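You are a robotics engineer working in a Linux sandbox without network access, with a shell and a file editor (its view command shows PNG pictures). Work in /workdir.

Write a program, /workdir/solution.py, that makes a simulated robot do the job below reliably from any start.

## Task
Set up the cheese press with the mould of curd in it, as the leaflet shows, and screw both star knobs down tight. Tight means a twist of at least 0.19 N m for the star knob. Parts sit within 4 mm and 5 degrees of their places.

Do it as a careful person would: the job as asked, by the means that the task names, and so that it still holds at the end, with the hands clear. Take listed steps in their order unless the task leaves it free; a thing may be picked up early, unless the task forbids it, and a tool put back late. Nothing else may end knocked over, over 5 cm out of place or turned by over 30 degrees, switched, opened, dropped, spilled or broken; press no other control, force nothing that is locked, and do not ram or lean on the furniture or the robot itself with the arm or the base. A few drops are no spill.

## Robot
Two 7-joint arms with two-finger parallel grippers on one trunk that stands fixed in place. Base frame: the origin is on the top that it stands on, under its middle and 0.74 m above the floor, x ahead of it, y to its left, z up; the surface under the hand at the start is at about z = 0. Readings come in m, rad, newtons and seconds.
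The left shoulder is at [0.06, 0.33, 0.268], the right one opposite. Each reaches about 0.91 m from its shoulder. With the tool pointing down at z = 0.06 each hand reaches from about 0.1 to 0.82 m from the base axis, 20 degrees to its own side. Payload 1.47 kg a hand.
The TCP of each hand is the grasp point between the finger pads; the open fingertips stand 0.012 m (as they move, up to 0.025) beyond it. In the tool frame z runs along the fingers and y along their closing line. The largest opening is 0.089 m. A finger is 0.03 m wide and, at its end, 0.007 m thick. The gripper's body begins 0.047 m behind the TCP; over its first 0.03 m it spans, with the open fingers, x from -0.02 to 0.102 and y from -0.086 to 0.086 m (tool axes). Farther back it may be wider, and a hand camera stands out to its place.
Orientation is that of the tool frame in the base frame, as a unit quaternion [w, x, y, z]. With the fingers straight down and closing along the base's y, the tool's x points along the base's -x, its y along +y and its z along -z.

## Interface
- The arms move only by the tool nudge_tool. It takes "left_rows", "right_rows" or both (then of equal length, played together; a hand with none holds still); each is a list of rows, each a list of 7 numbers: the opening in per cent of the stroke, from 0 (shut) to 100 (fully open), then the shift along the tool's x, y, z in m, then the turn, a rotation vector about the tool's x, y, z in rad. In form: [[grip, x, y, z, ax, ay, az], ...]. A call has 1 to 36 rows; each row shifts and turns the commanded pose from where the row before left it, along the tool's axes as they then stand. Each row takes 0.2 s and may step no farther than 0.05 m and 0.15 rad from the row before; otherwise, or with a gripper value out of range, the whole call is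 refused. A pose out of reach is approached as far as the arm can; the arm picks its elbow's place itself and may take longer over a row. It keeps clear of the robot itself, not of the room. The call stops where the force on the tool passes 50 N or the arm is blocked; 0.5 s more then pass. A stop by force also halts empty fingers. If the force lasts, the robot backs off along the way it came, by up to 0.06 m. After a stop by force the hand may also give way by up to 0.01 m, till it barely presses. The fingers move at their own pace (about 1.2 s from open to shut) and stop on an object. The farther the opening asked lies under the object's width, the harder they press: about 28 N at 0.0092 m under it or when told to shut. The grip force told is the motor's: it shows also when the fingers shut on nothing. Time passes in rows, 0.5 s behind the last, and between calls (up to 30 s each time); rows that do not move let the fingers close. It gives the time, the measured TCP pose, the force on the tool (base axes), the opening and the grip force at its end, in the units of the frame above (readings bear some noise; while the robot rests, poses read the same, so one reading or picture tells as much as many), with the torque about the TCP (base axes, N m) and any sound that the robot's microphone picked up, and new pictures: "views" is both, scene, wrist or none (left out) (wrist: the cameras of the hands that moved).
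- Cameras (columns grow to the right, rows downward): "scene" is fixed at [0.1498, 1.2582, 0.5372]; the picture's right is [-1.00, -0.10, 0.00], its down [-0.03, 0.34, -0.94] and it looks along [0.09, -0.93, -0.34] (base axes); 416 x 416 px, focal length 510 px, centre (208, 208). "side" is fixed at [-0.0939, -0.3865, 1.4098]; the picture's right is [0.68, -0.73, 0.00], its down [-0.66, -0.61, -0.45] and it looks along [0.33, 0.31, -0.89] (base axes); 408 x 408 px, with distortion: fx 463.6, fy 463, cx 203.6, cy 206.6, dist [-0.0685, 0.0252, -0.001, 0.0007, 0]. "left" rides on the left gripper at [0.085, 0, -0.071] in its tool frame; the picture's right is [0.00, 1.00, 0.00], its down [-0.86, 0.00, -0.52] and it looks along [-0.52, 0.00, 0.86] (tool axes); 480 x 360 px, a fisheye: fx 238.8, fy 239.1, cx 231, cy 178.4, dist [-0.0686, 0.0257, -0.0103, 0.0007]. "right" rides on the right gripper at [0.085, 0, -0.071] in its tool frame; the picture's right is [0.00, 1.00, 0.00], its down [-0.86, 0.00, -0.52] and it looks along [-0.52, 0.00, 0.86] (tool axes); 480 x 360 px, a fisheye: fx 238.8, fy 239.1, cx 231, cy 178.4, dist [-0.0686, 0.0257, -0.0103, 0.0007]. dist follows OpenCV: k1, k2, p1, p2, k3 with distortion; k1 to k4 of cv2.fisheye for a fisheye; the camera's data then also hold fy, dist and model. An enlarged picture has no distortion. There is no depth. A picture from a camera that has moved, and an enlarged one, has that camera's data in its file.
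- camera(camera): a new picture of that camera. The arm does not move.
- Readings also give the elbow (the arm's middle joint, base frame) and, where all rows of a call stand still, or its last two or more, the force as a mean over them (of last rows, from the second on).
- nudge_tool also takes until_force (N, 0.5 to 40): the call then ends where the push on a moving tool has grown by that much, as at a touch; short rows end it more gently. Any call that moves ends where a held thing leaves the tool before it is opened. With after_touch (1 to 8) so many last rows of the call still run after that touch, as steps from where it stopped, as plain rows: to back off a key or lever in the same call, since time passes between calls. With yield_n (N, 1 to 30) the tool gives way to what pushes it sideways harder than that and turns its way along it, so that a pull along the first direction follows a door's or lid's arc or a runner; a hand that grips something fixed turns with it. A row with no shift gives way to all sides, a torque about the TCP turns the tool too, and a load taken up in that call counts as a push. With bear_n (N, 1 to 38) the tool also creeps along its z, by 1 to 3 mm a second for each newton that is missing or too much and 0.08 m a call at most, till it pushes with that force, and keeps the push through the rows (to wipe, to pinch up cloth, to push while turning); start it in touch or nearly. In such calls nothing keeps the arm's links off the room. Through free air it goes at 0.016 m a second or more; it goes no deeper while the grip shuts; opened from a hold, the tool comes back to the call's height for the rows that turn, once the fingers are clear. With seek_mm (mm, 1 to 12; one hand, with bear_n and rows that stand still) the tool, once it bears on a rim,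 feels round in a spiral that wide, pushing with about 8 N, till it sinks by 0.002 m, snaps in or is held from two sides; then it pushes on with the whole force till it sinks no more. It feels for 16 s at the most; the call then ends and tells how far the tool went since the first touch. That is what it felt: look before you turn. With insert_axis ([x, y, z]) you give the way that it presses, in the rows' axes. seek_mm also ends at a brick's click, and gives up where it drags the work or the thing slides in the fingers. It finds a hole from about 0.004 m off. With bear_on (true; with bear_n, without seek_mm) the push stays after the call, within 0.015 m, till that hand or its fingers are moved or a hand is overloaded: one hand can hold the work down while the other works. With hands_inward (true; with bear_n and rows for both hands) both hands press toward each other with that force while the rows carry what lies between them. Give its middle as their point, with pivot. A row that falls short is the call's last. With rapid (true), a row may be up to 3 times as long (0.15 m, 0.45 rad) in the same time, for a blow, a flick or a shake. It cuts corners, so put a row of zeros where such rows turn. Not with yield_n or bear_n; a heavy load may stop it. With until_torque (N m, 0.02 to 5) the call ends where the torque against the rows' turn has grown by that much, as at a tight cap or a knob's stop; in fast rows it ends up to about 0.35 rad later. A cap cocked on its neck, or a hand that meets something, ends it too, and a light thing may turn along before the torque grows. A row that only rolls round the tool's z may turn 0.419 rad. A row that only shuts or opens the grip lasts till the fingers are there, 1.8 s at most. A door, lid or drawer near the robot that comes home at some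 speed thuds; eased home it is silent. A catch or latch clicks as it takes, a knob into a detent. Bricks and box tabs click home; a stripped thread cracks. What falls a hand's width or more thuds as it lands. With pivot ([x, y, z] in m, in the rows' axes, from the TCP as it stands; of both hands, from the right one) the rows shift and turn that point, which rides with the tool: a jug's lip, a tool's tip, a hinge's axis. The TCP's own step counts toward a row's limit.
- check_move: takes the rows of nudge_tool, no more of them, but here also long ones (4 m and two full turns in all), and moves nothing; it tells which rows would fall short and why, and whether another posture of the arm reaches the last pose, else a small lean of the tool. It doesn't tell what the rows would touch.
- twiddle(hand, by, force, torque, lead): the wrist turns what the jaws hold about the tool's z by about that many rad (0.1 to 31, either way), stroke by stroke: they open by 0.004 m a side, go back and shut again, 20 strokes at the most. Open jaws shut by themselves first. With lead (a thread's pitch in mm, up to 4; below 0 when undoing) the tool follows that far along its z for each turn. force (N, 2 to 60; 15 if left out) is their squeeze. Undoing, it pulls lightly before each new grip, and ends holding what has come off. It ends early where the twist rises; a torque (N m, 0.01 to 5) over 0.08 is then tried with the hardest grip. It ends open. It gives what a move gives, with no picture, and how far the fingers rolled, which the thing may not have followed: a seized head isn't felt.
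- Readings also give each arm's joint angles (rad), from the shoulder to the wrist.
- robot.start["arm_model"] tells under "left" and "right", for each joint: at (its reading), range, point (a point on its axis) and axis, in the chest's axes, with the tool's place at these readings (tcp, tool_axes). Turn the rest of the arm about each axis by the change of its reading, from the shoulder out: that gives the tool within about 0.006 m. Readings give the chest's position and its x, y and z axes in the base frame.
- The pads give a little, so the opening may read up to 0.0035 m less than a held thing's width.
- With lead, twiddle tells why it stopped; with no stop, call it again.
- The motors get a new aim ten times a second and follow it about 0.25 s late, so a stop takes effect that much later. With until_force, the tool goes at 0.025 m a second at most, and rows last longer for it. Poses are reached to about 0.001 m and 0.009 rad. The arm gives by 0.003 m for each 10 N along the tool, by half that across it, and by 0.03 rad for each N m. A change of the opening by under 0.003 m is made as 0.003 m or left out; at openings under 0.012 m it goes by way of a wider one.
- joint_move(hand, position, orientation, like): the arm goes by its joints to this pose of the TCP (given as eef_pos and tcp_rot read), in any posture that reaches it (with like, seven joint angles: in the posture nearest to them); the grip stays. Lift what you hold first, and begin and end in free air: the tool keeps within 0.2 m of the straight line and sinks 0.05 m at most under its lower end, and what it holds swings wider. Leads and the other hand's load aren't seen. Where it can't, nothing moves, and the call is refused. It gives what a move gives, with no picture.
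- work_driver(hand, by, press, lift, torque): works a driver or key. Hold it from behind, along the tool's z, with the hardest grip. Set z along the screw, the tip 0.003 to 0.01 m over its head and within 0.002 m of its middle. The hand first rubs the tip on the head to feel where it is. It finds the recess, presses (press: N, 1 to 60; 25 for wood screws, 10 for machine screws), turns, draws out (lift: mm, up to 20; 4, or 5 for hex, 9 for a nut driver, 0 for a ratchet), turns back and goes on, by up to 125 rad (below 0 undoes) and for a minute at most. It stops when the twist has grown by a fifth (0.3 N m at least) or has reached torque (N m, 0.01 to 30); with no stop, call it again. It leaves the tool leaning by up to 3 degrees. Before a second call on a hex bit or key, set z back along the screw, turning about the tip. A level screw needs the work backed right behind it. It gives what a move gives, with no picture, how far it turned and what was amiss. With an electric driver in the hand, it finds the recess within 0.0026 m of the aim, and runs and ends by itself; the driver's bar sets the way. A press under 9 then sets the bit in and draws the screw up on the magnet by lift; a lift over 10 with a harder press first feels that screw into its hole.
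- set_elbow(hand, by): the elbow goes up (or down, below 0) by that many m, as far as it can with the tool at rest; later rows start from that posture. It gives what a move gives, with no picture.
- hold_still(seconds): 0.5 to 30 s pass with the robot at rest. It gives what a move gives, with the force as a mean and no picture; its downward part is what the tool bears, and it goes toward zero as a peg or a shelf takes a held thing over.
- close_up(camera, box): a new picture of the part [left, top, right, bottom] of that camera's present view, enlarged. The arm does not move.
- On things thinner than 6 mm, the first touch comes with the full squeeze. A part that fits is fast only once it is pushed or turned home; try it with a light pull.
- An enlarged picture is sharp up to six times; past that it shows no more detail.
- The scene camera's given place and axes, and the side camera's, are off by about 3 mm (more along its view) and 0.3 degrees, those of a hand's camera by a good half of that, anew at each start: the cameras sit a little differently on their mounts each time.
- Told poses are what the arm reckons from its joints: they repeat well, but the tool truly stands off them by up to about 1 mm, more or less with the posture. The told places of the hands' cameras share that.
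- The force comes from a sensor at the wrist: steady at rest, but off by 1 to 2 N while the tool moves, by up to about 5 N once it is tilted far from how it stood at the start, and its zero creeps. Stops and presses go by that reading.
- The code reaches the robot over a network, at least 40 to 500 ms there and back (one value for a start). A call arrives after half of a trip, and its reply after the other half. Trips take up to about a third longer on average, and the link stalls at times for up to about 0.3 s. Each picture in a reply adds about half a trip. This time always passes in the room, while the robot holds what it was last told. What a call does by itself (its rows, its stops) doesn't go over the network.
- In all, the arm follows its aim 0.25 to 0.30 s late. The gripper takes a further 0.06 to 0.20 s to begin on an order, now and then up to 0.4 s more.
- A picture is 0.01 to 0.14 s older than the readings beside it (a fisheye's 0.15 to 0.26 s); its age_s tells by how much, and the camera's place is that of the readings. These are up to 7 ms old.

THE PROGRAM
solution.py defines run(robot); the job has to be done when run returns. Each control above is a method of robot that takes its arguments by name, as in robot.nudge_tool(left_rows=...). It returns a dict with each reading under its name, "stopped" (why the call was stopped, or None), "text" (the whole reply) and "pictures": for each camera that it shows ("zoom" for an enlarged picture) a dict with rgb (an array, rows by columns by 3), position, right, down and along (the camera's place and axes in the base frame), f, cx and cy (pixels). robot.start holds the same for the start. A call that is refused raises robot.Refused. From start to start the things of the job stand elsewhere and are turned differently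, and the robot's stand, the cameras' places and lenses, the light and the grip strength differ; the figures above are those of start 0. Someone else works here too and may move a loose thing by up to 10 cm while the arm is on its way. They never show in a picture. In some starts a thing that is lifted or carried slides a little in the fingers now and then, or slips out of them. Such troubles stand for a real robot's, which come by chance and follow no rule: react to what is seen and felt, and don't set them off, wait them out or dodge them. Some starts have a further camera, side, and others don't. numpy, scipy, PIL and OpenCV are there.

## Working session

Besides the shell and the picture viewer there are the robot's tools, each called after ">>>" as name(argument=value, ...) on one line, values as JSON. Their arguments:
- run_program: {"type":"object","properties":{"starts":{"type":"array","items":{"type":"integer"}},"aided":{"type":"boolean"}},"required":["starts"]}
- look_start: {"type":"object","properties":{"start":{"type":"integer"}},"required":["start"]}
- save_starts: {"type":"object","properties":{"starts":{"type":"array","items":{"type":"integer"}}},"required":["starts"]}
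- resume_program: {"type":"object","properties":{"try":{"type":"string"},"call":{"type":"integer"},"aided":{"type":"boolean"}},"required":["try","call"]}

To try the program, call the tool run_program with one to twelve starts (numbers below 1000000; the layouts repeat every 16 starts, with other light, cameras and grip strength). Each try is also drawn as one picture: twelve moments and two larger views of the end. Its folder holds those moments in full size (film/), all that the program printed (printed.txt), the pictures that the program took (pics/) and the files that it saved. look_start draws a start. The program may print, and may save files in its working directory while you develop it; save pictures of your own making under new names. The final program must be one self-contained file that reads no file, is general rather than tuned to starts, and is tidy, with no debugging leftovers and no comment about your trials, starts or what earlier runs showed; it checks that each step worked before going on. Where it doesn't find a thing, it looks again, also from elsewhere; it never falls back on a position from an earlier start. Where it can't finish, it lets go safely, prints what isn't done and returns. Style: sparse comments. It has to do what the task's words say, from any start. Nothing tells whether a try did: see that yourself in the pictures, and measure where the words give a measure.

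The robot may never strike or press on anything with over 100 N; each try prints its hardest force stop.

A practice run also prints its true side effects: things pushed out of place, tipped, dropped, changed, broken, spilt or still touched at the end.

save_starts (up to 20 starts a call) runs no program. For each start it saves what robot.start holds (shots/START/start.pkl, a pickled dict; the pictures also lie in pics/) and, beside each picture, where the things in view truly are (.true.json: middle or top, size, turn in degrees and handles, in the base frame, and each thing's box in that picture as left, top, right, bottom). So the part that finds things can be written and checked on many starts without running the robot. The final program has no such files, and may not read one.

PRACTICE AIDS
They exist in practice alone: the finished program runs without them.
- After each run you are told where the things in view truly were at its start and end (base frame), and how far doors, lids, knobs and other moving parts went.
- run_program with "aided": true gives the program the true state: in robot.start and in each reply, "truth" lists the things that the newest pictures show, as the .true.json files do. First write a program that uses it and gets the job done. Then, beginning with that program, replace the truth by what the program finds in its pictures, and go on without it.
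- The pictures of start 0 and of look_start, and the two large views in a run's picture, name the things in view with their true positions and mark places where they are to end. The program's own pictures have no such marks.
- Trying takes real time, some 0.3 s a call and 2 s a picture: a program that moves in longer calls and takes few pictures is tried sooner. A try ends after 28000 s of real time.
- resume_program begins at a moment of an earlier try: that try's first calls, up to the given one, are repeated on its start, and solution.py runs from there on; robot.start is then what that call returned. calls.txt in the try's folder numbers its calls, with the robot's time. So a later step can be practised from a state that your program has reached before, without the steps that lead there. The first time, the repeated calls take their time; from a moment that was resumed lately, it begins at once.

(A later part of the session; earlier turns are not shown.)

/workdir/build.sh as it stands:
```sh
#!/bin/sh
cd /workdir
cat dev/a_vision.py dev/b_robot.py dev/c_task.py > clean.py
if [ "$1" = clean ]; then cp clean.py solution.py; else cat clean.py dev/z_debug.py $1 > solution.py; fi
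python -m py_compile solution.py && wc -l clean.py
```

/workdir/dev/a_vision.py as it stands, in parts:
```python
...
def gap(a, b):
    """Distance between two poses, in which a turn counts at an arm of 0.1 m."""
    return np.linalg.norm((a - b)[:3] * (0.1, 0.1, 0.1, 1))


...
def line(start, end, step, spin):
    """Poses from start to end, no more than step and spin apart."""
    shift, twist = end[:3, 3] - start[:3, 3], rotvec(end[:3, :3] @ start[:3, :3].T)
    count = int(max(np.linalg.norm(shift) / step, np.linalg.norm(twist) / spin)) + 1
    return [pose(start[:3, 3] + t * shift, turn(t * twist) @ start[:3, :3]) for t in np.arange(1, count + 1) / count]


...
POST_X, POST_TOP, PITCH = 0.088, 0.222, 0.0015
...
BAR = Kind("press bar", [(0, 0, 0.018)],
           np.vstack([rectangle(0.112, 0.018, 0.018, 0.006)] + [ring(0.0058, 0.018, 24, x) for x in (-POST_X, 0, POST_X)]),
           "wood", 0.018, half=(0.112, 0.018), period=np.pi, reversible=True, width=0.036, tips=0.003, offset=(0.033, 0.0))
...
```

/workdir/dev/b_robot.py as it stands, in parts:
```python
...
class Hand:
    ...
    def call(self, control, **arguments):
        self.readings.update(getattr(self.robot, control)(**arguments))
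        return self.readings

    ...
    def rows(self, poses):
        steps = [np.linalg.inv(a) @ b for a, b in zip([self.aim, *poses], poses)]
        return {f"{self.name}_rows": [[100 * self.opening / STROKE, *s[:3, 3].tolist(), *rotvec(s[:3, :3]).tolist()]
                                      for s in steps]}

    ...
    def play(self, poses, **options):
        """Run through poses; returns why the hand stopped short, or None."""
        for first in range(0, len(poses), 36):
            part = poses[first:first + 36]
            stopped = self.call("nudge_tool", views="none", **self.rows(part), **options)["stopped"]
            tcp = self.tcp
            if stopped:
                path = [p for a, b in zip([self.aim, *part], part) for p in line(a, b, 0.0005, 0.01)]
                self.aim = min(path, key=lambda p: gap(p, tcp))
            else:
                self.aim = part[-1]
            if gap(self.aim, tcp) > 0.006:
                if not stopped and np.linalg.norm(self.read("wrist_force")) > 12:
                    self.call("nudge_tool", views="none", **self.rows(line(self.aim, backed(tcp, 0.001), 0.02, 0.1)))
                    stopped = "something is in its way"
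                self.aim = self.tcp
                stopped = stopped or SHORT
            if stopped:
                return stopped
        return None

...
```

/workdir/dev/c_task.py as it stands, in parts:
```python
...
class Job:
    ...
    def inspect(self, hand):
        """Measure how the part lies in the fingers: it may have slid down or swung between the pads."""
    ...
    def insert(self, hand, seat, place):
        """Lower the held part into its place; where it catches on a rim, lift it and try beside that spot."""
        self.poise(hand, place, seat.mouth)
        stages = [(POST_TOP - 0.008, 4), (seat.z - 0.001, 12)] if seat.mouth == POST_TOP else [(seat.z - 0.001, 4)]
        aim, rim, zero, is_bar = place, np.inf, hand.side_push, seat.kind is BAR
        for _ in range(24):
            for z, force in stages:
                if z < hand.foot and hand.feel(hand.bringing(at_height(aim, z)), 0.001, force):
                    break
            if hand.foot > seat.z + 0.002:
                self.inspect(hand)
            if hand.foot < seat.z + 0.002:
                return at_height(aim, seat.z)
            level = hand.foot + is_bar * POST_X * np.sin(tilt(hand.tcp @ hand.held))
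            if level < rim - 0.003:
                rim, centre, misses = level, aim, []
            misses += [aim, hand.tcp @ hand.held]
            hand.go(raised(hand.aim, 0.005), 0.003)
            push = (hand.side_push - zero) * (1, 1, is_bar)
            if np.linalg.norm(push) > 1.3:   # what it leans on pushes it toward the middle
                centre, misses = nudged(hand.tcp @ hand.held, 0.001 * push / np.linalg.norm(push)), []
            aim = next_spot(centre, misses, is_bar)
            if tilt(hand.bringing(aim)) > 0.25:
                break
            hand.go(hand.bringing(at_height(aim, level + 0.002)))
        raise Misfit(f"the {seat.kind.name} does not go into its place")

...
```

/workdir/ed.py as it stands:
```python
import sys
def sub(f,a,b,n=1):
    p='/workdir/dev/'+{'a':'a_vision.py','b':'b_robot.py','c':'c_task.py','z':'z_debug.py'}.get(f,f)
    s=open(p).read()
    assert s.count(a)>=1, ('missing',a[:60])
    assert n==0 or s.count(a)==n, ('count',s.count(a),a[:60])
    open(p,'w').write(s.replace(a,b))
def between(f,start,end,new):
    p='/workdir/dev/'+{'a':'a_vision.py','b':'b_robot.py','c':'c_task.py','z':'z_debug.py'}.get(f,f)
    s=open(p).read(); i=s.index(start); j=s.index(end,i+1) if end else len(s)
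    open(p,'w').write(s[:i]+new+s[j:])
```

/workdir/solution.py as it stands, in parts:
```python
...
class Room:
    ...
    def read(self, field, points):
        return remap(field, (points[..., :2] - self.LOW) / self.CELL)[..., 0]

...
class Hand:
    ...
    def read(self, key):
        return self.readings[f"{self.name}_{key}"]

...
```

```bash
cd /workdir && python - <<'EOF'
from ed import *
sub('b','''            part = poses[first:first + 36]
            stopped = self.call("nudge_tool", views="none", **self.rows(part), **options)["stopped"]
            tcp = self.tcp
            if stopped:
                path = [p for a, b in zip([self.aim, *part], part) for p in line(a, b, 0.0005, 0.01)]
                self.aim = min(path, key=lambda p: gap(p, tcp))
            else:
                self.aim = part[-1]
''','''            part = poses[first:first + 36]
            course = [self.tcp, self.aim, *part]
            stopped = self.call("nudge_tool", views="none", **self.rows(part), **options)["stopped"]
            tcp, self.aim = self.tcp, part[-1]
            if stopped:
                path = [p for a, b in zip(course, course[1:]) for p in line(a, b, 0.0005, 0.01)]
                self.aim = min(path, key=lambda p: gap(p, tcp))
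''')
sub('c','''        stages = [(POST_TOP - 0.008, 4), (seat.z - 0.001, 12)] if seat.mouth == POST_TOP else [(seat.z - 0.001, 4)]
        aim, rim, zero, is_bar = place, np.inf, hand.side_push, seat.kind is BAR
        for _ in range(24):
''','''        on_posts, is_bar = seat.mouth == POST_TOP, seat.kind is BAR
        stages = [(POST_TOP - 0.008, 4), (seat.z - 0.001, 12)] if on_posts else [(seat.z - 0.001, 4)]
        aim, rim, zero = place, np.inf, hand.side_push
        for attempt in range(24):
''')
sub('c','''            if hand.foot > seat.z + 0.002:
                self.inspect(hand)
            if hand.foot < seat.z + 0.002:
''','''            home = seat.z + (0.005 if on_posts and attempt > 1 else 0.002)   # so far down the posts there is no rim
            if hand.foot > home:
                self.inspect(hand)
            if hand.foot < home:
''')
EOF
grep -n "_trace" dev/z_debug.py | cut -c1-110; ./build.sh; mkdir -p bak3 && cp dev/a_vision.py dev/b_robot.py dev/c_task.py bak3/
```

```text
37:def _trace(cls, name, after):
44:_trace(Hand, "play", lambda h, r, *a, **k: r == SHORT and log("SHORT", h.name, _p(h.tcp), "for", _p(a[0][-1
45:_trace(Hand, "settle", lambda h, r, g: log("settle", _err(h)))
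46:_trace(Hand, "feel", lambda h, r, *a: log("feel", r, "foot", _p(h.tcp @ h.held) if h.load else _p(h.tcp), _
47:_trace(Hand, "fingers", lambda h, r, o: log("fingers", round(o, 4), _err(h)))
53:_trace(Hand, "unwind", lambda h, r, g: log("unwind", h.name, np.array(h.read("joint angles"))))
54:_trace(Job, "scan", lambda j, r, h, *a: log("scan", h.name, _p(h.tcp), "missing", [k.name for k in j.missin
55:_trace(Job, "calibrate", lambda j, r, h: log("mount", h.name, h.mount[:3, 3] * 1000, rotvec(h.mount[:3, :3]
56:_trace(Job, "take", lambda j, r, h, p, w: log("TOOK", h.name, p.kind.name, "lean", round(np.degrees(np.arct
57:_trace(Job, "inspect", lambda j, r, h: log("held", r, h.held[:3, 3] * 1000, "axis", h.held[:3, 2], _err(h))
58:_trace(Job, "fit", lambda j, r, h, s: log("=== FITTED", s.kind.name, _p(s.part.pose), "rel base", (np.linal
59:_trace(Job, "tighten", lambda j, r, h, z: log("TIGHT", r, h.read("torque"), z))
60:_trace(Job, "hunt", lambda j, r, s: log("HUNTED", s.kind.name, _p(j.room.parts[-1].pose), "axis", j.room.pa
61:_trace(Job, "relocate", lambda j, r: log("### RELOCATED", _p(j.base.pose), [h.base is None for h in j.hands
62:_trace(Job, "centre", lambda j, r, p: log("CENTRED", _p(p.pose)))
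63:_trace(Job, "shove", lambda j, r, p: log("SHOVED", p.kind.name, _p(p.pose), j.last_seen))
64:_trace(Job, "set_down", lambda j, r, h, t, **k: log("SET DOWN", _p(h.tcp), np.array(h.read("joint angles"))
65:_trace(Hand, "route", lambda h, r, g: log("route", h.name, h.load and h.load.name, "to", _p(g), r and (len(
97:for _name in ("complete", "survey", "fetch", "recover", "hunt"): _trace(Job, _name, lambda j, r, *a: _save(
1783 clean.py
```

```bash
cd /workdir && ./build.sh clean && (python -m pyflakes solution.py 2>/dev/null || python - <<'EOF'
import ast,re,collections
src=open('solution.py').read(); t=ast.parse(src)
names=collections.Counter(re.findall(r'[A-Za-z_]\w*',src))
for n in ast.walk(t):
    if isinstance(n,(ast.FunctionDef,ast.ClassDef)) and names[n.name]<2: print('unused def',n.name)
    if isinstance(n,ast.Name) and isinstance(n.ctx,ast.Store) and names[n.id]<2: print('unused name',n.id,n.lineno)
    if isinstance(n,ast.alias) and names[(n.asname or n.name).split('.')[-1]]<2: print('unused import',n.name)
EOF
); grep -n "print(\|open(\|pickle\|truth\|imwrite\|sleep" solution.py; awk 'length>130' solution.py | wc -l; grep -c "#" solution.py; ls *.png *.jpg 2>/dev/null | head -40
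```

```text
1783 clean.py
unused def __post_init__
1747:                print("Mishap:", trouble)
1773:            print("The press is set up and both knobs are tight.")
1775:            print("Not done:", ", ".join(seat.kind.name for seat in self.seats if not seat.done))
1779:            print("The hands could not be drawn in.")
3
46
m.png
m2.png
ov_lay.png
ov_scene.png
```

>>> run_program(starts=[170,171,172,173,174,175,176,177,178,179,180,181])

```text
start 170: the program ran to its end; ended at 893 s after 486 calls; force stops 0; side effects: none; picture: runs/061_start170/film.png
truly, at the start (base frame, m): press base middle [0.36, -0.087, 0.111], turned -89.0 degrees; whey dish middle [0.415, 0.242, 0.012], turned -110.0 degrees; curd mould middle [0.376, -0.297, 0.037], turned -79.0 degrees; follower disc middle [0.183, 0.188, 0.019], turned -90.0 degrees; pusher block middle [0.333, -0.442, 0.032], turned -83.0 degrees; press bar middle [0.225, -0.101, 0.009], turned 91.0 degrees; press spring middle [0.33, 0.083, 0.018], turned 8.0 degrees; thrust washer middle [0.182, -0.412, 0.005], turned -56.0 degrees; press spring middle [0.501, -0.182, 0.018], turned 58.0 degrees; thrust washer middle [0.159, -0.121, 0.005], turned 97.0 degrees; star knob middle [0.531, -0.403, 0.014], turned 177.0 degrees; star knob middle [0.075, -0.209, 0.014], turned 113.0 degrees; leaflet middle [0.654, 0.182, 0.133], turned -91.0 degrees
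truly, at the end (base frame, m): press base middle [0.36, -0.087, 0.111], turned -90.0 degrees; whey dish middle [0.36, -0.087, 0.042], turned 151.0 degrees; curd mould middle [0.36, -0.087, 0.071], turned 12.0 degrees; follower disc middle [0.361, -0.086, 0.103], turned -89.0 degrees; pusher block middle [0.36, -0.087, 0.129], turned -23.0 degrees; press bar middle [0.36, -0.086, 0.159], turned 90.0 degrees; press spring middle [0.36, 0.002, 0.186], turned 68.0 degrees; thrust washer middle [0.36, 0.001, 0.208], turned -87.0 degrees; press spring middle [0.361, -0.175, 0.186], turned 104.0 degrees; thrust washer middle [0.361, -0.175, 0.208], turned 97.0 degrees; star knob middle [0.361, -0.175, 0.228], turned -75.0 degrees; star knob middle [0.359, 0.001, 0.228], turned 165.0 degrees
The press is set up and both knobs are tight.

start 171: the program ran to its end; ended at 1052 s after 491 calls; force stops 0; side effects: none; picture: runs/061_start171/film.png
truly, at the start (base frame, m): press base middle [0.359, 0.06, 0.111], turned -87.0 degrees; whey dish middle [0.317, 0.288, 0.012], turned -22.0 degrees; curd mould middle [0.363, -0.192, 0.037], turned 178.0 degrees; follower disc middle [0.32, 0.443, 0.019], turned -106.0 degrees; pusher block middle [0.157, -0.184, 0.032], turned -34.0 degrees; press bar middle [0.131, 0.071, 0.009], turned -83.0 degrees; press spring middle [0.224, 0.161, 0.018], turned 123.0 degrees; thrust washer middle [0.234, 0.03, 0.005], turned 116.0 degrees; press spring middle [0.159, 0.286, 0.018], turned -13.0 degrees; thrust washer middle [0.227, -0.105, 0.005], turned -137.0 degrees; star knob middle [0.496, -0.088, 0.014], turned -157.0 degrees; star knob middle [0.371, -0.391, 0.014], turned 46.0 degrees; leaflet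 middle [0.6, 0.337, 0.133], turned -97.0 degrees
truly, at the end (base frame, m): press base middle [0.359, 0.06, 0.111], turned -87.0 degrees; whey dish middle [0.359, 0.059, 0.042], turned -89.0 degrees; curd mould middle [0.359, 0.06, 0.071], turned -105.0 degrees; follower disc middle [0.359, 0.06, 0.103], turned -178.0 degrees; pusher block middle [0.358, 0.06, 0.129], turned -47.0 degrees; press bar middle [0.359, 0.059, 0.159], turned 93.0 degrees; press spring middle [0.363, -0.028, 0.186], turned -5.0 degrees; thrust washer middle [0.355, 0.148, 0.208], turned -121.0 degrees; press spring middle [0.355, 0.147, 0.186], turned -55.0 degrees; thrust washer middle [0.363, -0.028, 0.208], turned -134.0 degrees; star knob middle [0.355, 0.148, 0.228], turned 165.0 degrees; star knob middle [0.363, -0.028, 0.228], turned 166.0 degrees
The press is set up and both knobs are tight.

start 172: the program ran to its end; ended at 1001 s after 506 calls; force stops 0; side effects: none; picture: runs/061_start172/film.png
truly, at the start (base frame, m): press base middle [0.351, 0.155, 0.111], turned 5.0 degrees; whey dish middle [0.439, 0.479, 0.012], turned 149.0 degrees; curd mould middle [0.567, -0.041, 0.037], turned 103.0 degrees; follower disc middle [0.201, 0.506, 0.019], turned -87.0 degrees; pusher block middle [0.417, -0.057, 0.032], turned 3.0 degrees; press bar middle [0.13, 0.021, 0.009], turned 103.0 degrees; press spring middle [0.298, 0.439, 0.018], turned -176.0 degrees; thrust washer middle [0.109, 0.204, 0.005], turned 50.0 degrees; press spring middle [0.211, 0.331, 0.018], turned -86.0 degrees; thrust washer middle [0.351, -0.089, 0.005], turned -177.0 degrees; star knob middle [0.268, 0.368, 0.014], turned -172.0 degrees; star knob middle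 [0.529, 0.142, 0.014], turned 156.0 degrees; leaflet middle [0.656, 0.455, 0.133], turned -87.0 degrees
truly, at the end (base frame, m): press base middle [0.352, 0.155, 0.111], turned 6.0 degrees; whey dish middle [0.352, 0.155, 0.042], turned 125.0 degrees; curd mould middle [0.352, 0.155, 0.071], turned 77.0 degrees; follower disc middle [0.352, 0.155, 0.103], turned -174.0 degrees; pusher block middle [0.352, 0.154, 0.129], turned -22.0 degrees; press bar middle [0.353, 0.155, 0.159], turned -174.0 degrees; press spring middle [0.265, 0.147, 0.186], turned 148.0 degrees; thrust washer middle [0.439, 0.164, 0.208], turned -20.0 degrees; press spring middle [0.439, 0.164, 0.186], turned 130.0 degrees; thrust washer middle [0.265, 0.146, 0.208], turned -125.0 degrees; star knob middle [0.439, 0.163, 0.228], turned -85.0 degrees; star knob middle [0.264, 0.146, 0.228], turned -41.0 degrees
The press is set up and both knobs are tight.

start 173: the program ran to its end; ended at 955 s after 544 calls; force stops 0; side effects: none; picture: runs/061_start173/film.png
truly, at the start (base frame, m): press base middle [0.374, -0.059, 0.111], turned -94.0 degrees; whey dish middle [0.419, 0.174, 0.012], turned 93.0 degrees; curd mould middle [0.554, -0.359, 0.037], turned 150.0 degrees; follower disc middle [0.124, -0.027, 0.019], turned -106.0 degrees; pusher block middle [0.35, -0.362, 0.032], turned 112.0 degrees; press bar middle [0.246, -0.105, 0.009], turned -89.0 degrees; press spring middle [0.06, 0.135, 0.018], turned 167.0 degrees; thrust washer middle [0.232, -0.29, 0.005], turned -95.0 degrees; press spring middle [0.291, 0.19, 0.018], turned -126.0 degrees; thrust washer middle [0.222, -0.398, 0.005], turned -140.0 degrees; star knob middle [0.153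, -0.183, 0.014], turned 167.0 degrees; star knob middle [0.408, -0.439, 0.014], turned -41.0 degrees; leaflet middle [0.625, 0.249, 0.133], turned -89.0 degrees
truly, at the end (base frame, m): press base middle [0.374, -0.059, 0.111], turned -94.0 degrees; whey dish middle [0.374, -0.059, 0.042], turned 23.0 degrees; curd mould middle [0.374, -0.058, 0.071], turned -123.0 degrees; follower disc middle [0.374, -0.058, 0.103], turned 173.0 degrees; pusher block middle [0.374, -0.059, 0.129], turned 152.0 degrees; press bar middle [0.374, -0.059, 0.159], turned -94.0 degrees; press spring middle [0.38, 0.028, 0.186], turned -169.0 degrees; thrust washer middle [0.367, -0.147, 0.208], turned -53.0 degrees; press spring middle [0.367, -0.146, 0.186], turned -60.0 degrees; thrust washer middle [0.38, 0.029, 0.208], turned -173.0 degrees; star knob middle [0.38, 0.029, 0.228], turned -65.0 degrees; star knob middle [0.367, -0.147, 0.228], turned 99.0 degrees
Mishap: the right hand stopped: stopped in row 4 (right hand): the held thing left the tool; the commanded pose is now the measured one
The press is set up and both knobs are tight.

start 174: the program ran to its end; ended at 1028 s after 500 calls; force stops 0; side effects: none; picture: runs/061_start174/film.png
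truly, at the start (base frame, m): press base middle [0.352, 0.097, 0.111], turned -93.0 degrees; whey dish middle [0.419, 0.306, 0.012], turned -95.0 degrees; curd mould middle [0.42, -0.101, 0.037], turned -100.0 degrees; follower disc middle [0.196, 0.318, 0.019], turned -81.0 degrees; pusher block middle [0.393, -0.297, 0.032], turned 163.0 degrees; press bar middle [0.178, 0.083, 0.009], turned -94.0 degrees; press spring middle [0.293, 0.374, 0.018], turned 116.0 degrees; thrust washer middle [0.317, -0.167, 0.005], turned 155.0 degrees; press spring middle [0.438, 0.43, 0.018], turned -154.0 degrees; thrust washer middle [0.284, -0.257, 0.005], turned 125.0 degrees; star knob middle [0.497, 0.017, 0.014], turned -124.0 degrees; star knob middle [0.151, -0.145, 0.014], turned -169.0 degrees; leaflet middle [0.634, 0.36, 0.133], turned -95.0 degrees
truly, at the end (base frame, m): press base middle [0.352, 0.097, 0.111], turned -93.0 degrees; whey dish middle [0.352, 0.096, 0.042], turned 147.0 degrees; curd mould middle [0.352, 0.097, 0.071], turned -149.0 degrees; follower disc middle [0.352, 0.096, 0.103], turned -115.0 degrees; pusher block middle [0.352, 0.097, 0.129], turned -155.0 degrees; press bar middle [0.352, 0.096, 0.159], turned 87.0 degrees; press spring middle [0.358, 0.184, 0.186], turned 38.0 degrees; thrust washer middle [0.347, 0.009, 0.208], turned 163.0 degrees; press spring middle [0.347, 0.009, 0.186], turned -146.0 degrees; thrust washer middle [0.358, 0.184, 0.208], turned 135.0 degrees; star knob middle [0.347, 0.009, 0.228], turned -53.0 degrees; star knob middle [0.357, 0.184, 0.228], turned -111.0 degrees
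Mishap: the thrust washer is not properly in the fingers
The press is set up and both knobs are tight.

start 175: the program ran to its end; ended at 967 s after 453 calls; force stops 0; side effects: none; picture: runs/061_start175/film.png
truly, at the start (base frame, m): press base middle [0.419, 0.149, 0.111], turned 132.0 degrees; whey dish middle [0.606, 0.282, 0.012], turned -163.0 degrees; curd mould middle [0.307, -0.037, 0.037], turned -163.0 degrees; follower disc middle [0.278, 0.429, 0.019], turned -177.0 degrees; pusher block middle [0.098, 0.204, 0.032], turned -170.0 degrees; press bar middle [0.298, 0.268, 0.009], turned -136.0 degrees; press spring middle [0.496, 0.52, 0.018], turned 126.0 degrees; thrust washer middle [0.104, -0.051, 0.005], turned -20.0 degrees; press spring middle [0.412, 0.391, 0.018], turned -159.0 degrees; thrust washer middle [0.281, -0.194, 0.005], turned -8.0 degrees; star knob middle [0.194, 0.089, 0.014], turned -178.0 degrees; star knob middle [0.151, -0.108, 0.014], turned 140.0 degrees; leaflet middle [0.795, 0.165, 0.133], turned -133.0 degrees
truly, at the end (base frame, m): press base middle [0.419, 0.149, 0.111], turned 132.0 degrees; whey dish middle [0.419, 0.15, 0.042], turned 131.0 degrees; curd mould middle [0.419, 0.149, 0.071], turned -152.0 degrees; follower disc middle [0.42, 0.149, 0.103], turned 150.0 degrees; pusher block middle [0.419, 0.149, 0.129], turned -99.0 degrees; press bar middle [0.419, 0.149, 0.159], turned 132.0 degrees; press spring middle [0.36, 0.214, 0.186], turned 63.0 degrees; thrust washer middle [0.36, 0.214, 0.208], turned 22.0 degrees; press spring middle [0.478, 0.084, 0.186], turned -71.0 degrees; thrust washer middle [0.477, 0.084, 0.208], turned 64.0 degrees; star knob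 middle [0.478, 0.084, 0.228], turned -21.0 degrees; star knob middle [0.36, 0.215, 0.228], turned 145.0 degrees
The press is set up and both knobs are tight.

start 176: the program ran to its end; ended at 946 s after 499 calls; force stops 0; side effects: none; picture: runs/061_start176/film.png
truly, at the start (base frame, m): press base middle [0.381, 0.02, 0.111], turned -93.0 degrees; whey dish middle [0.41, 0.295, 0.012], turned 30.0 degrees; curd mould middle [0.452, -0.183, 0.037], turned -92.0 degrees; follower disc middle [0.222, 0.22, 0.019], turned -11.0 degrees; pusher block middle [0.556, -0.249, 0.032], turned 94.0 degrees; press bar middle [0.116, 0.038, 0.009], turned -98.0 degrees; press spring middle [0.186, 0.38, 0.018], turned 56.0 degrees; thrust washer middle [0.224, -0.162, 0.005], turned -85.0 degrees; press spring middle [0.218, 0.318, 0.018], turned -154.0 degrees; thrust washer middle [0.414, -0.415, 0.005], turned -168.0 degrees; star knob middle [0.311, -0.338, 0.014], turned 67.0 degrees; star knob middle [0.567, -0.002, 0.014], turned -82.0 degrees; leaflet middle [0.655, 0.266, 0.133], turned -85.0 degrees
truly, at the end (base frame, m): press base middle [0.381, 0.02, 0.111], turned -93.0 degrees; whey dish middle [0.382, 0.02, 0.042], turned -30.0 degrees; curd mould middle [0.381, 0.02, 0.071], turned -18.0 degrees; follower disc middle [0.382, 0.02, 0.103], turned -29.0 degrees; pusher block middle [0.382, 0.02, 0.129], turned 122.0 degrees; press bar middle [0.382, 0.021, 0.159], turned 88.0 degrees; press spring middle [0.385, 0.108, 0.186], turned -26.0 degrees; thrust washer middle [0.385, 0.108, 0.208], turned 163.0 degrees; press spring middle [0.378, -0.068, 0.186], turned -100.0 degrees; thrust washer middle [0.377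, -0.068, 0.208], turned -94.0 degrees; star knob middle [0.377, -0.068, 0.228], turned 159.0 degrees; star knob middle [0.386, 0.108, 0.228], turned -93.0 degrees
The press is set up and both knobs are tight.

start 177: the program ran to its end; ended at 904 s after 495 calls; force stops 0; side effects: none; picture: runs/061_start177/film.png
truly, at the start (base frame, m): press base middle [0.38, 0.018, 0.111], turned -97.0 degrees; whey dish middle [0.361, 0.282, 0.012], turned 176.0 degrees; curd mould middle [0.535, -0.183, 0.037], turned 172.0 degrees; follower disc middle [0.191, 0.325, 0.019], turned 78.0 degrees; pusher block middle [0.243, -0.306, 0.032], turned -162.0 degrees; press bar middle [0.232, 0.081, 0.009], turned -92.0 degrees; press spring middle [0.172, 0.11, 0.018], turned 23.0 degrees; thrust washer middle [0.326, -0.389, 0.005], turned 74.0 degrees; press spring middle [0.526, 0.06, 0.018], turned 135.0 degrees; thrust washer middle [0.473, -0.364, 0.005], turned -59.0 degrees; star knob middle [0.15, -0.043, 0.014], turned -163.0 degrees; star knob middle [0.342, -0.248, 0.014], turned 176.0 degrees; leaflet middle [0.657, 0.3, 0.133], turned -90.0 degrees
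truly, at the end (base frame, m): press base middle [0.38, 0.018, 0.111], turned -97.0 degrees; whey dish middle [0.381, 0.018, 0.042], turned 81.0 degrees; curd mould middle [0.38, 0.019, 0.071], turned -119.0 degrees; follower disc middle [0.38, 0.019, 0.103], turned 41.0 degrees; pusher block middle [0.38, 0.018, 0.129], turned -136.0 degrees; press bar middle [0.38, 0.018, 0.159], turned 83.0 degrees; press spring middle [0.37, -0.069, 0.186], turned 136.0 degrees; thrust washer middle [0.37, -0.069, 0.208], turned 142.0 degrees; press spring middle [0.391, 0.105, 0.186], turned 67.0 degrees; thrust washer middle [0.391, 0.105, 0.208], turned -126.0 degrees; star knob middle [0.369, -0.069, 0.228], turned -144.0 degrees; star knob middle [0.391, 0.105, 0.228], turned -26.0 degrees
The press is set up and both knobs are tight.

start 178: the program ran to its end; ended at 1009 s after 581 calls; force stops 0; side effects: none; picture: runs/061_start178/film.png
truly, at the start (base frame, m): press base middle [0.417, -0.052, 0.111], turned 73.0 degrees; whey dish middle [0.32, 0.231, 0.012], turned -112.0 degrees; curd mould middle [0.5, -0.297, 0.037], turned 37.0 degrees; follower disc middle [0.29, 0.466, 0.019], turned 102.0 degrees; pusher block middle [0.286, -0.426, 0.032], turned 86.0 degrees; press bar middle [0.215, -0.051, 0.009], turned -86.0 degrees; press spring middle [0.423, 0.359, 0.018], turned -121.0 degrees; thrust washer middle [0.106, -0.254, 0.005], turned -69.0 degrees; press spring middle [0.208, 0.26, 0.018], turned 177.0 degrees; thrust washer middle [0.197, -0.358, 0.005], turned 25.0 degrees; star knob middle [0.114, 0.013, 0.014], turned 58.0 degrees; star knob middle [0.343, -0.266, 0.014], turned 160.0 degrees; leaflet middle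 [0.619, 0.333, 0.133], turned -84.0 degrees
truly, at the end (base frame, m): press base middle [0.418, -0.052, 0.111], turned 73.0 degrees; whey dish middle [0.418, -0.053, 0.042], turned 132.0 degrees; curd mould middle [0.419, -0.052, 0.071], turned 107.0 degrees; follower disc middle [0.419, -0.052, 0.103], turned 27.0 degrees; pusher block middle [0.418, -0.052, 0.129], turned 113.0 degrees; press bar middle [0.419, -0.052, 0.159], turned -107.0 degrees; press spring middle [0.393, -0.136, 0.186], turned -26.0 degrees; thrust washer middle [0.443, 0.033, 0.208], turned 154.0 degrees; press spring middle [0.443, 0.033, 0.186], turned 125.0 degrees; thrust washer middle [0.392, -0.137, 0.208], turned 64.0 degrees; star knob middle [0.443, 0.032, 0.228], turned -155.0 degrees; star knob middle [0.392, -0.136, 0.228], turned -153.0 degrees
Mishap: the fingers meet something at the pusher block
Mishap: the right hand stopped: stopped in row 5 (right hand): the held thing left the tool; the commanded pose is now the measured one
The press is set up and both knobs are tight.

start 179: the program ran to its end; ended at 1598 s after 1075 calls; force stops 0; side effects: none; picture: runs/061_start179/film.png
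truly, at the start (base frame, m): press base middle [0.407, -0.117, 0.111], turned 172.0 degrees; whey dish middle [0.4, 0.185, 0.012], turned 132.0 degrees; curd mould middle [0.387, -0.448, 0.037], turned -104.0 degrees; follower disc middle [0.147, 0.103, 0.019], turned -4.0 degrees; pusher block middle [0.191, -0.429, 0.032], turned 33.0 degrees; press bar middle [0.228, -0.1, 0.009], turned -90.0 degrees; press spring middle [0.294, 0.323, 0.018], turned 47.0 degrees; thrust washer middle [0.244, -0.344, 0.005], turned -33.0 degrees; press spring middle [0.271, 0.112, 0.018], turned -84.0 degrees; thrust washer middle [0.559, -0.265, 0.005], turned 0.0 degrees; star knob middle [0.171, -0.177, 0.014], turned 5.0 degrees; star knob middle [0.285, -0.27, 0.014], turned 149.0 degrees; leaflet middle [0.632, 0.225, 0.133], turned -83.0 degrees
truly, at the end (base frame, m): press base middle [0.407, -0.117, 0.111], turned 172.0 degrees; whey dish middle [0.407, -0.117, 0.042], turned 173.0 degrees; curd mould middle [0.407, -0.116, 0.071], turned -81.0 degrees; follower disc middle [0.407, -0.117, 0.103], turned 18.0 degrees; pusher block middle [0.407, -0.117, 0.129], turned 132.0 degrees; press bar middle [0.407, -0.116, 0.159], turned -8.0 degrees; press spring middle [0.319, -0.104, 0.186], turned 17.0 degrees; thrust washer middle [0.32, -0.104, 0.208], turned 4.0 degrees; press spring middle [0.493, -0.129, 0.186], turned -16.0 degrees; thrust washer middle [0.494, -0.13, 0.208], turned 142.0 degrees; star knob middle [0.32, -0.105, 0.228], turned -57.0 degrees; star knob middle [0.494, -0.13, 0.228], turned -101.0 degrees
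Mishap: the pusher block has moved
Mishap: the pusher block is nowhere to be seen
The press is set up and both knobs are tight.

start 180: the program ran to its end; ended at 1121 s after 655 calls; force stops 0; side effects: none; picture: runs/061_start180/film.png
truly, at the start (base frame, m): press base middle [0.368, -0.1, 0.111], turned -90.0 degrees; whey dish middle [0.419, 0.187, 0.012], turned -109.0 degrees; curd mould middle [0.399, -0.529, 0.037], turned 42.0 degrees; follower disc middle [0.151, 0.038, 0.019], turned 37.0 degrees; pusher block middle [0.26, -0.483, 0.032], turned -5.0 degrees; press bar middle [0.158, -0.141, 0.009], turned 39.0 degrees; press spring middle [0.344, 0.324, 0.018], turned -1.0 degrees; thrust washer middle [0.201, -0.35, 0.005], turned 135.0 degrees; press spring middle [0.187, 0.174, 0.018], turned 72.0 degrees; thrust washer middle [0.538, -0.275, 0.005], turned 88.0 degrees; star knob middle [0.312, -0.348, 0.014], turned -80.0 degrees; star knob middle [0.379, -0.338, 0.014], turned -144.0 degrees; leaflet middle [0.628, 0.222, 0.133], turned -85.0 degrees
truly, at the end (base frame, m): press base middle [0.368, -0.1, 0.111], turned -90.0 degrees; whey dish middle [0.368, -0.101, 0.042], turned -152.0 degrees; curd mould middle [0.369, -0.101, 0.071], turned 160.0 degrees; follower disc middle [0.368, -0.1, 0.103], turned -10.0 degrees; pusher block middle [0.368, -0.1, 0.129], turned 55.0 degrees; press bar middle [0.368, -0.101, 0.159], turned 90.0 degrees; press spring middle [0.367, -0.188, 0.186], turned -50.0 degrees; thrust washer middle [0.368, -0.012, 0.208], turned 89.0 degrees; press spring middle [0.368, -0.012, 0.186], turned 65.0 degrees; thrust washer middle [0.368, -0.188, 0.208], turned 142.0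 degrees; star knob middle [0.368, -0.188, 0.228], turned 43.0 degrees; star knob middle [0.368, -0.012, 0.228], turned 45.0 degrees
Mishap: the whey dish is not properly in the fingers
Mishap: the left hand stopped: stopped in row 7 (left hand): the held thing left the tool; the commanded pose is now the measured one
The press is set up and both knobs are tight.

start 181: the program ran to its end; ended at 1027 s after 541 calls; force stops 0; side effects: none; picture: runs/061_start181/film.png
truly, at the start (base frame, m): press base middle [0.357, 0.042, 0.111], turned -84.0 degrees; whey dish middle [0.379, 0.269, 0.012], turned -105.0 degrees; curd mould middle [0.459, -0.242, 0.037], turned -113.0 degrees; follower disc middle [0.292, 0.44, 0.019], turned 164.0 degrees; pusher block middle [0.261, -0.367, 0.032], turned 51.0 degrees; press bar middle [0.207, 0.04, 0.009], turned -91.0 degrees; press spring middle [0.167, 0.19, 0.018], turned 93.0 degrees; thrust washer middle [0.142, -0.054, 0.005], turned -11.0 degrees; press spring middle [0.083, 0.178, 0.018], turned -125.0 degrees; thrust washer middle [0.342, -0.147, 0.005], turned 31.0 degrees; star knob middle [0.351, -0.366, 0.014], turned -48.0 degrees; star knob middle [0.524, -0.015, 0.014], turned 75.0 degrees; leaflet middle [0.635, 0.302, 0.133], turned -88.0 degrees
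truly, at the end (base frame, m): press base middle [0.357, 0.042, 0.111], turned -84.0 degrees; whey dish middle [0.358, 0.041, 0.042], turned 157.0 degrees; curd mould middle [0.357, 0.042, 0.071], turned -33.0 degrees; follower disc middle [0.357, 0.041, 0.103], turned 96.0 degrees; pusher block middle [0.357, 0.042, 0.129], turned 118.0 degrees; press bar middle [0.358, 0.041, 0.159], turned 96.0 degrees; press spring middle [0.347, 0.129, 0.186], turned 116.0 degrees; thrust washer middle [0.366, -0.046, 0.208], turned -15.0 degrees; press spring middle [0.366, -0.046, 0.186], turned 33.0 degrees; thrust washer middle [0.347, 0.129, 0.208], turned -143.0 degrees; star knob middle [0.367, -0.046, 0.228], turned 49.0 degrees; star knob middle [0.347, 0.129, 0.228], turned 47.0 degrees
Mishap: the left hand stopped: stopped in row 5 (left hand): the held thing left the tool; the commanded pose is now the measured one
The press is set up and both knobs are tight.
```

```bash
cd /workdir && cmp clean.py solution.py && ls runs/061_start179 && ls runs/061_start179/pics | wc -l && sed -n 170,260p runs/061_start179/calls.txt | cut -c1-160
```

```text
calls.txt
film
film.png
pics
printed.txt
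solution.py
456
170 315.9 s check_move
171 319.0 s nudge_tool
172 319.4 s close_up
173 321.5 s check_move
174 323.5 s nudge_tool
175 323.9 s camera
176 326.2 s close_up
177 327.6 s close_up
178 328.8 s close_up
179 330.1 s check_move
180 333.0 s nudge_tool
181 333.3 s camera
182 335.8 s close_up
183 337.2 s close_up
184 338.4 s close_up
185 339.7 s check_move
186 342.4 s nudge_tool
187 342.7 s close_up
188 344.6 s check_move
189 346.7 s nudge_tool
190 347.1 s camera
191 349.3 s close_up
192 350.6 s close_up
193 351.9 s close_up
194 353.2 s check_move
195 355.9 s nudge_tool
196 356.3 s close_up
197 358.2 s check_move
198 360.9 s nudge_tool
199 361.2 s camera
200 363.5 s close_up
201 364.7 s close_up
202 366.0 s close_up
203 367.4 s check_move
204 369.9 s nudge_tool
205 370.2 s camera
206 372.6 s close_up
207 373.9 s check_move
208 377.8 s nudge_tool
209 378.1 s camera
210 380.4 s close_up
211 381.6 s close_up
212 382.8 s close_up
213 384.1 s check_move
214 384.5 s check_move
215 384.8 s check_move
216 385.2 s check_move
217 385.6 s check_move
218 385.9 s check_move
219 386.3 s check_move
220 386.6 s check_move
221 387.0 s check_move
222 387.4 s check_move
223 387.7 s check_move
224 388.1 s check_move
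225 388.4 s check_move
226 388.8 s check_move
227 389.1 s check_move
228 389.5 s check_move
229 389.8 s check_move
230 390.2 s check_move
231 390.6 s check_move
232 390.9 s check_move
233 391.3 s check_move
234 391.6 s check_move
235 391.9 s check_move
236 392.3 s check_move
237 392.6 s check_move
238 393.0 s check_move
239 393.3 s check_move
240 393.7 s check_move
241 394.1 s check_move
242 394.4 s check_move
243 394.8 s check_move
244 395.1 s check_move
245 395.5 s check_move
246 395.8 s check_move
247 396.2 s check_move
248 396.6 s check_move
249 396.9 s check_move
250 397.3 s check_move
251 397.6 s check_move
252 398.0 s check_move
253 398.3 s check_move
254 401.2 s nudge_tool
255 401.5 s camera
256 403.8 s close_up
257 405.1 s close_up
258 406.4 s close_up
259 407.7 s check_move
260 410.0 s nudge_tool
```

View /workdir/runs/061_start179/film.png

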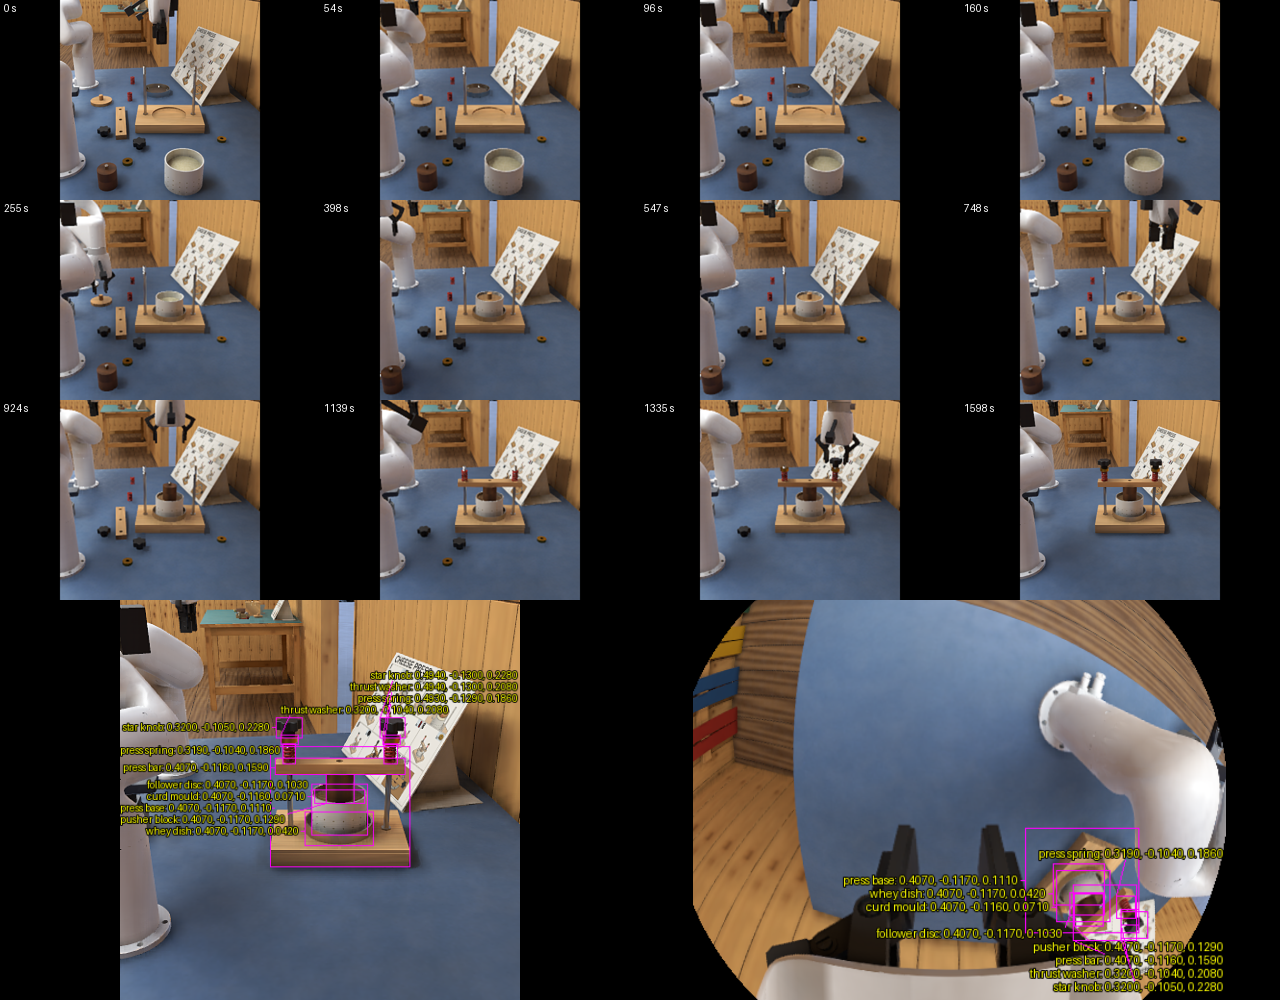

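```bash
cd /workdir && cat mont.py; ls runs/061_start179/pics | grep png | sed -n 30,75p | tr '\n' ' '; cat runs/061_start179/printed.txt
```

```text
import sys, numpy as np
from PIL import Image, ImageDraw
out=sys.argv[1]; n=int(sys.argv[2]); fs=sys.argv[3:]
ims=[Image.open(f).convert('RGB') for f in fs]
w=max(i.width for i in ims); h=max(i.height for i in ims)
M=Image.new('RGB',(w*n,h*((len(ims)+n-1)//n)))
for k,i in enumerate(ims):
    ImageDraw.Draw(i).text((2,2),fs[k].split('/')[-1],fill=(255,255,0))
    M.paste(i,(w*(k%n),h*(k//n)))
M.save(out)
069_zoom.png 072_zoom.png 076_zoom.png 080_zoom.png 083_zoom.png 088_zoom.png 104_zoom.png 1051_zoom.png 1061_zoom.png 1073_zoom.png 1082_zoom.png 1083_zoom.png 111_zoom.png 117_zoom.png 121_zoom.png 124_zoom.png 127_zoom.png 131_zoom.png 134_zoom.png 138_zoom.png 142_zoom.png 154_zoom.png 161_zoom.png 169_zoom.png 180_zoom.png 187_zoom.png 194_zoom.png 199_right.png 200_zoom.png 201_zoom.png 202_zoom.png 205_zoom.png 209_right.png 210_zoom.png 211_zoom.png 212_zoom.png 215_right.png 216_zoom.png 217_zoom.png 218_zoom.png 222_zoom.png 225_right.png 226_zoom.png 227_zoom.png 228_zoom.png 231_zoom.png Mishap: the pusher block has moved
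Mishap: the pusher block is nowhere to be seen
The press is set up and both knobs are tight.
```

```bash
cd /workdir/runs/061_start179/pics && python /workdir/mont.py /workdir/m.png 4 199_right.png 200_zoom.png 201_zoom.png 202_zoom.png 209_right.png 210_zoom.png 211_zoom.png 212_zoom.png 215_right.png 216_zoom.png 217_zoom.png 222_zoom.png 194_zoom.png 205_zoom.png 218_zoom.png 225_right.png && python -c "
from PIL import Image
i=Image.open('/workdir/m.png'); print(i.size); i.resize((i.width*3//4,i.height*3//4)).save('/workdir/m.png')"; sed -n 155,172p ../calls.txt
```

```text
(1920, 1920)
155 288.2 s close_up
156 288.9 s check_move
157 296.4 s nudge_tool
158 296.7 s check_move
159 297.1 s check_move
160 303.5 s nudge_tool
161 303.9 s close_up
162 305.2 s nudge_tool
163 306.3 s nudge_tool
164 306.6 s check_move
165 309.1 s nudge_tool
166 309.4 s camera
167 311.9 s close_up
168 313.2 s close_up
169 314.6 s close_up
170 315.9 s check_move
171 319.0 s nudge_tool
172 319.4 s close_up
```

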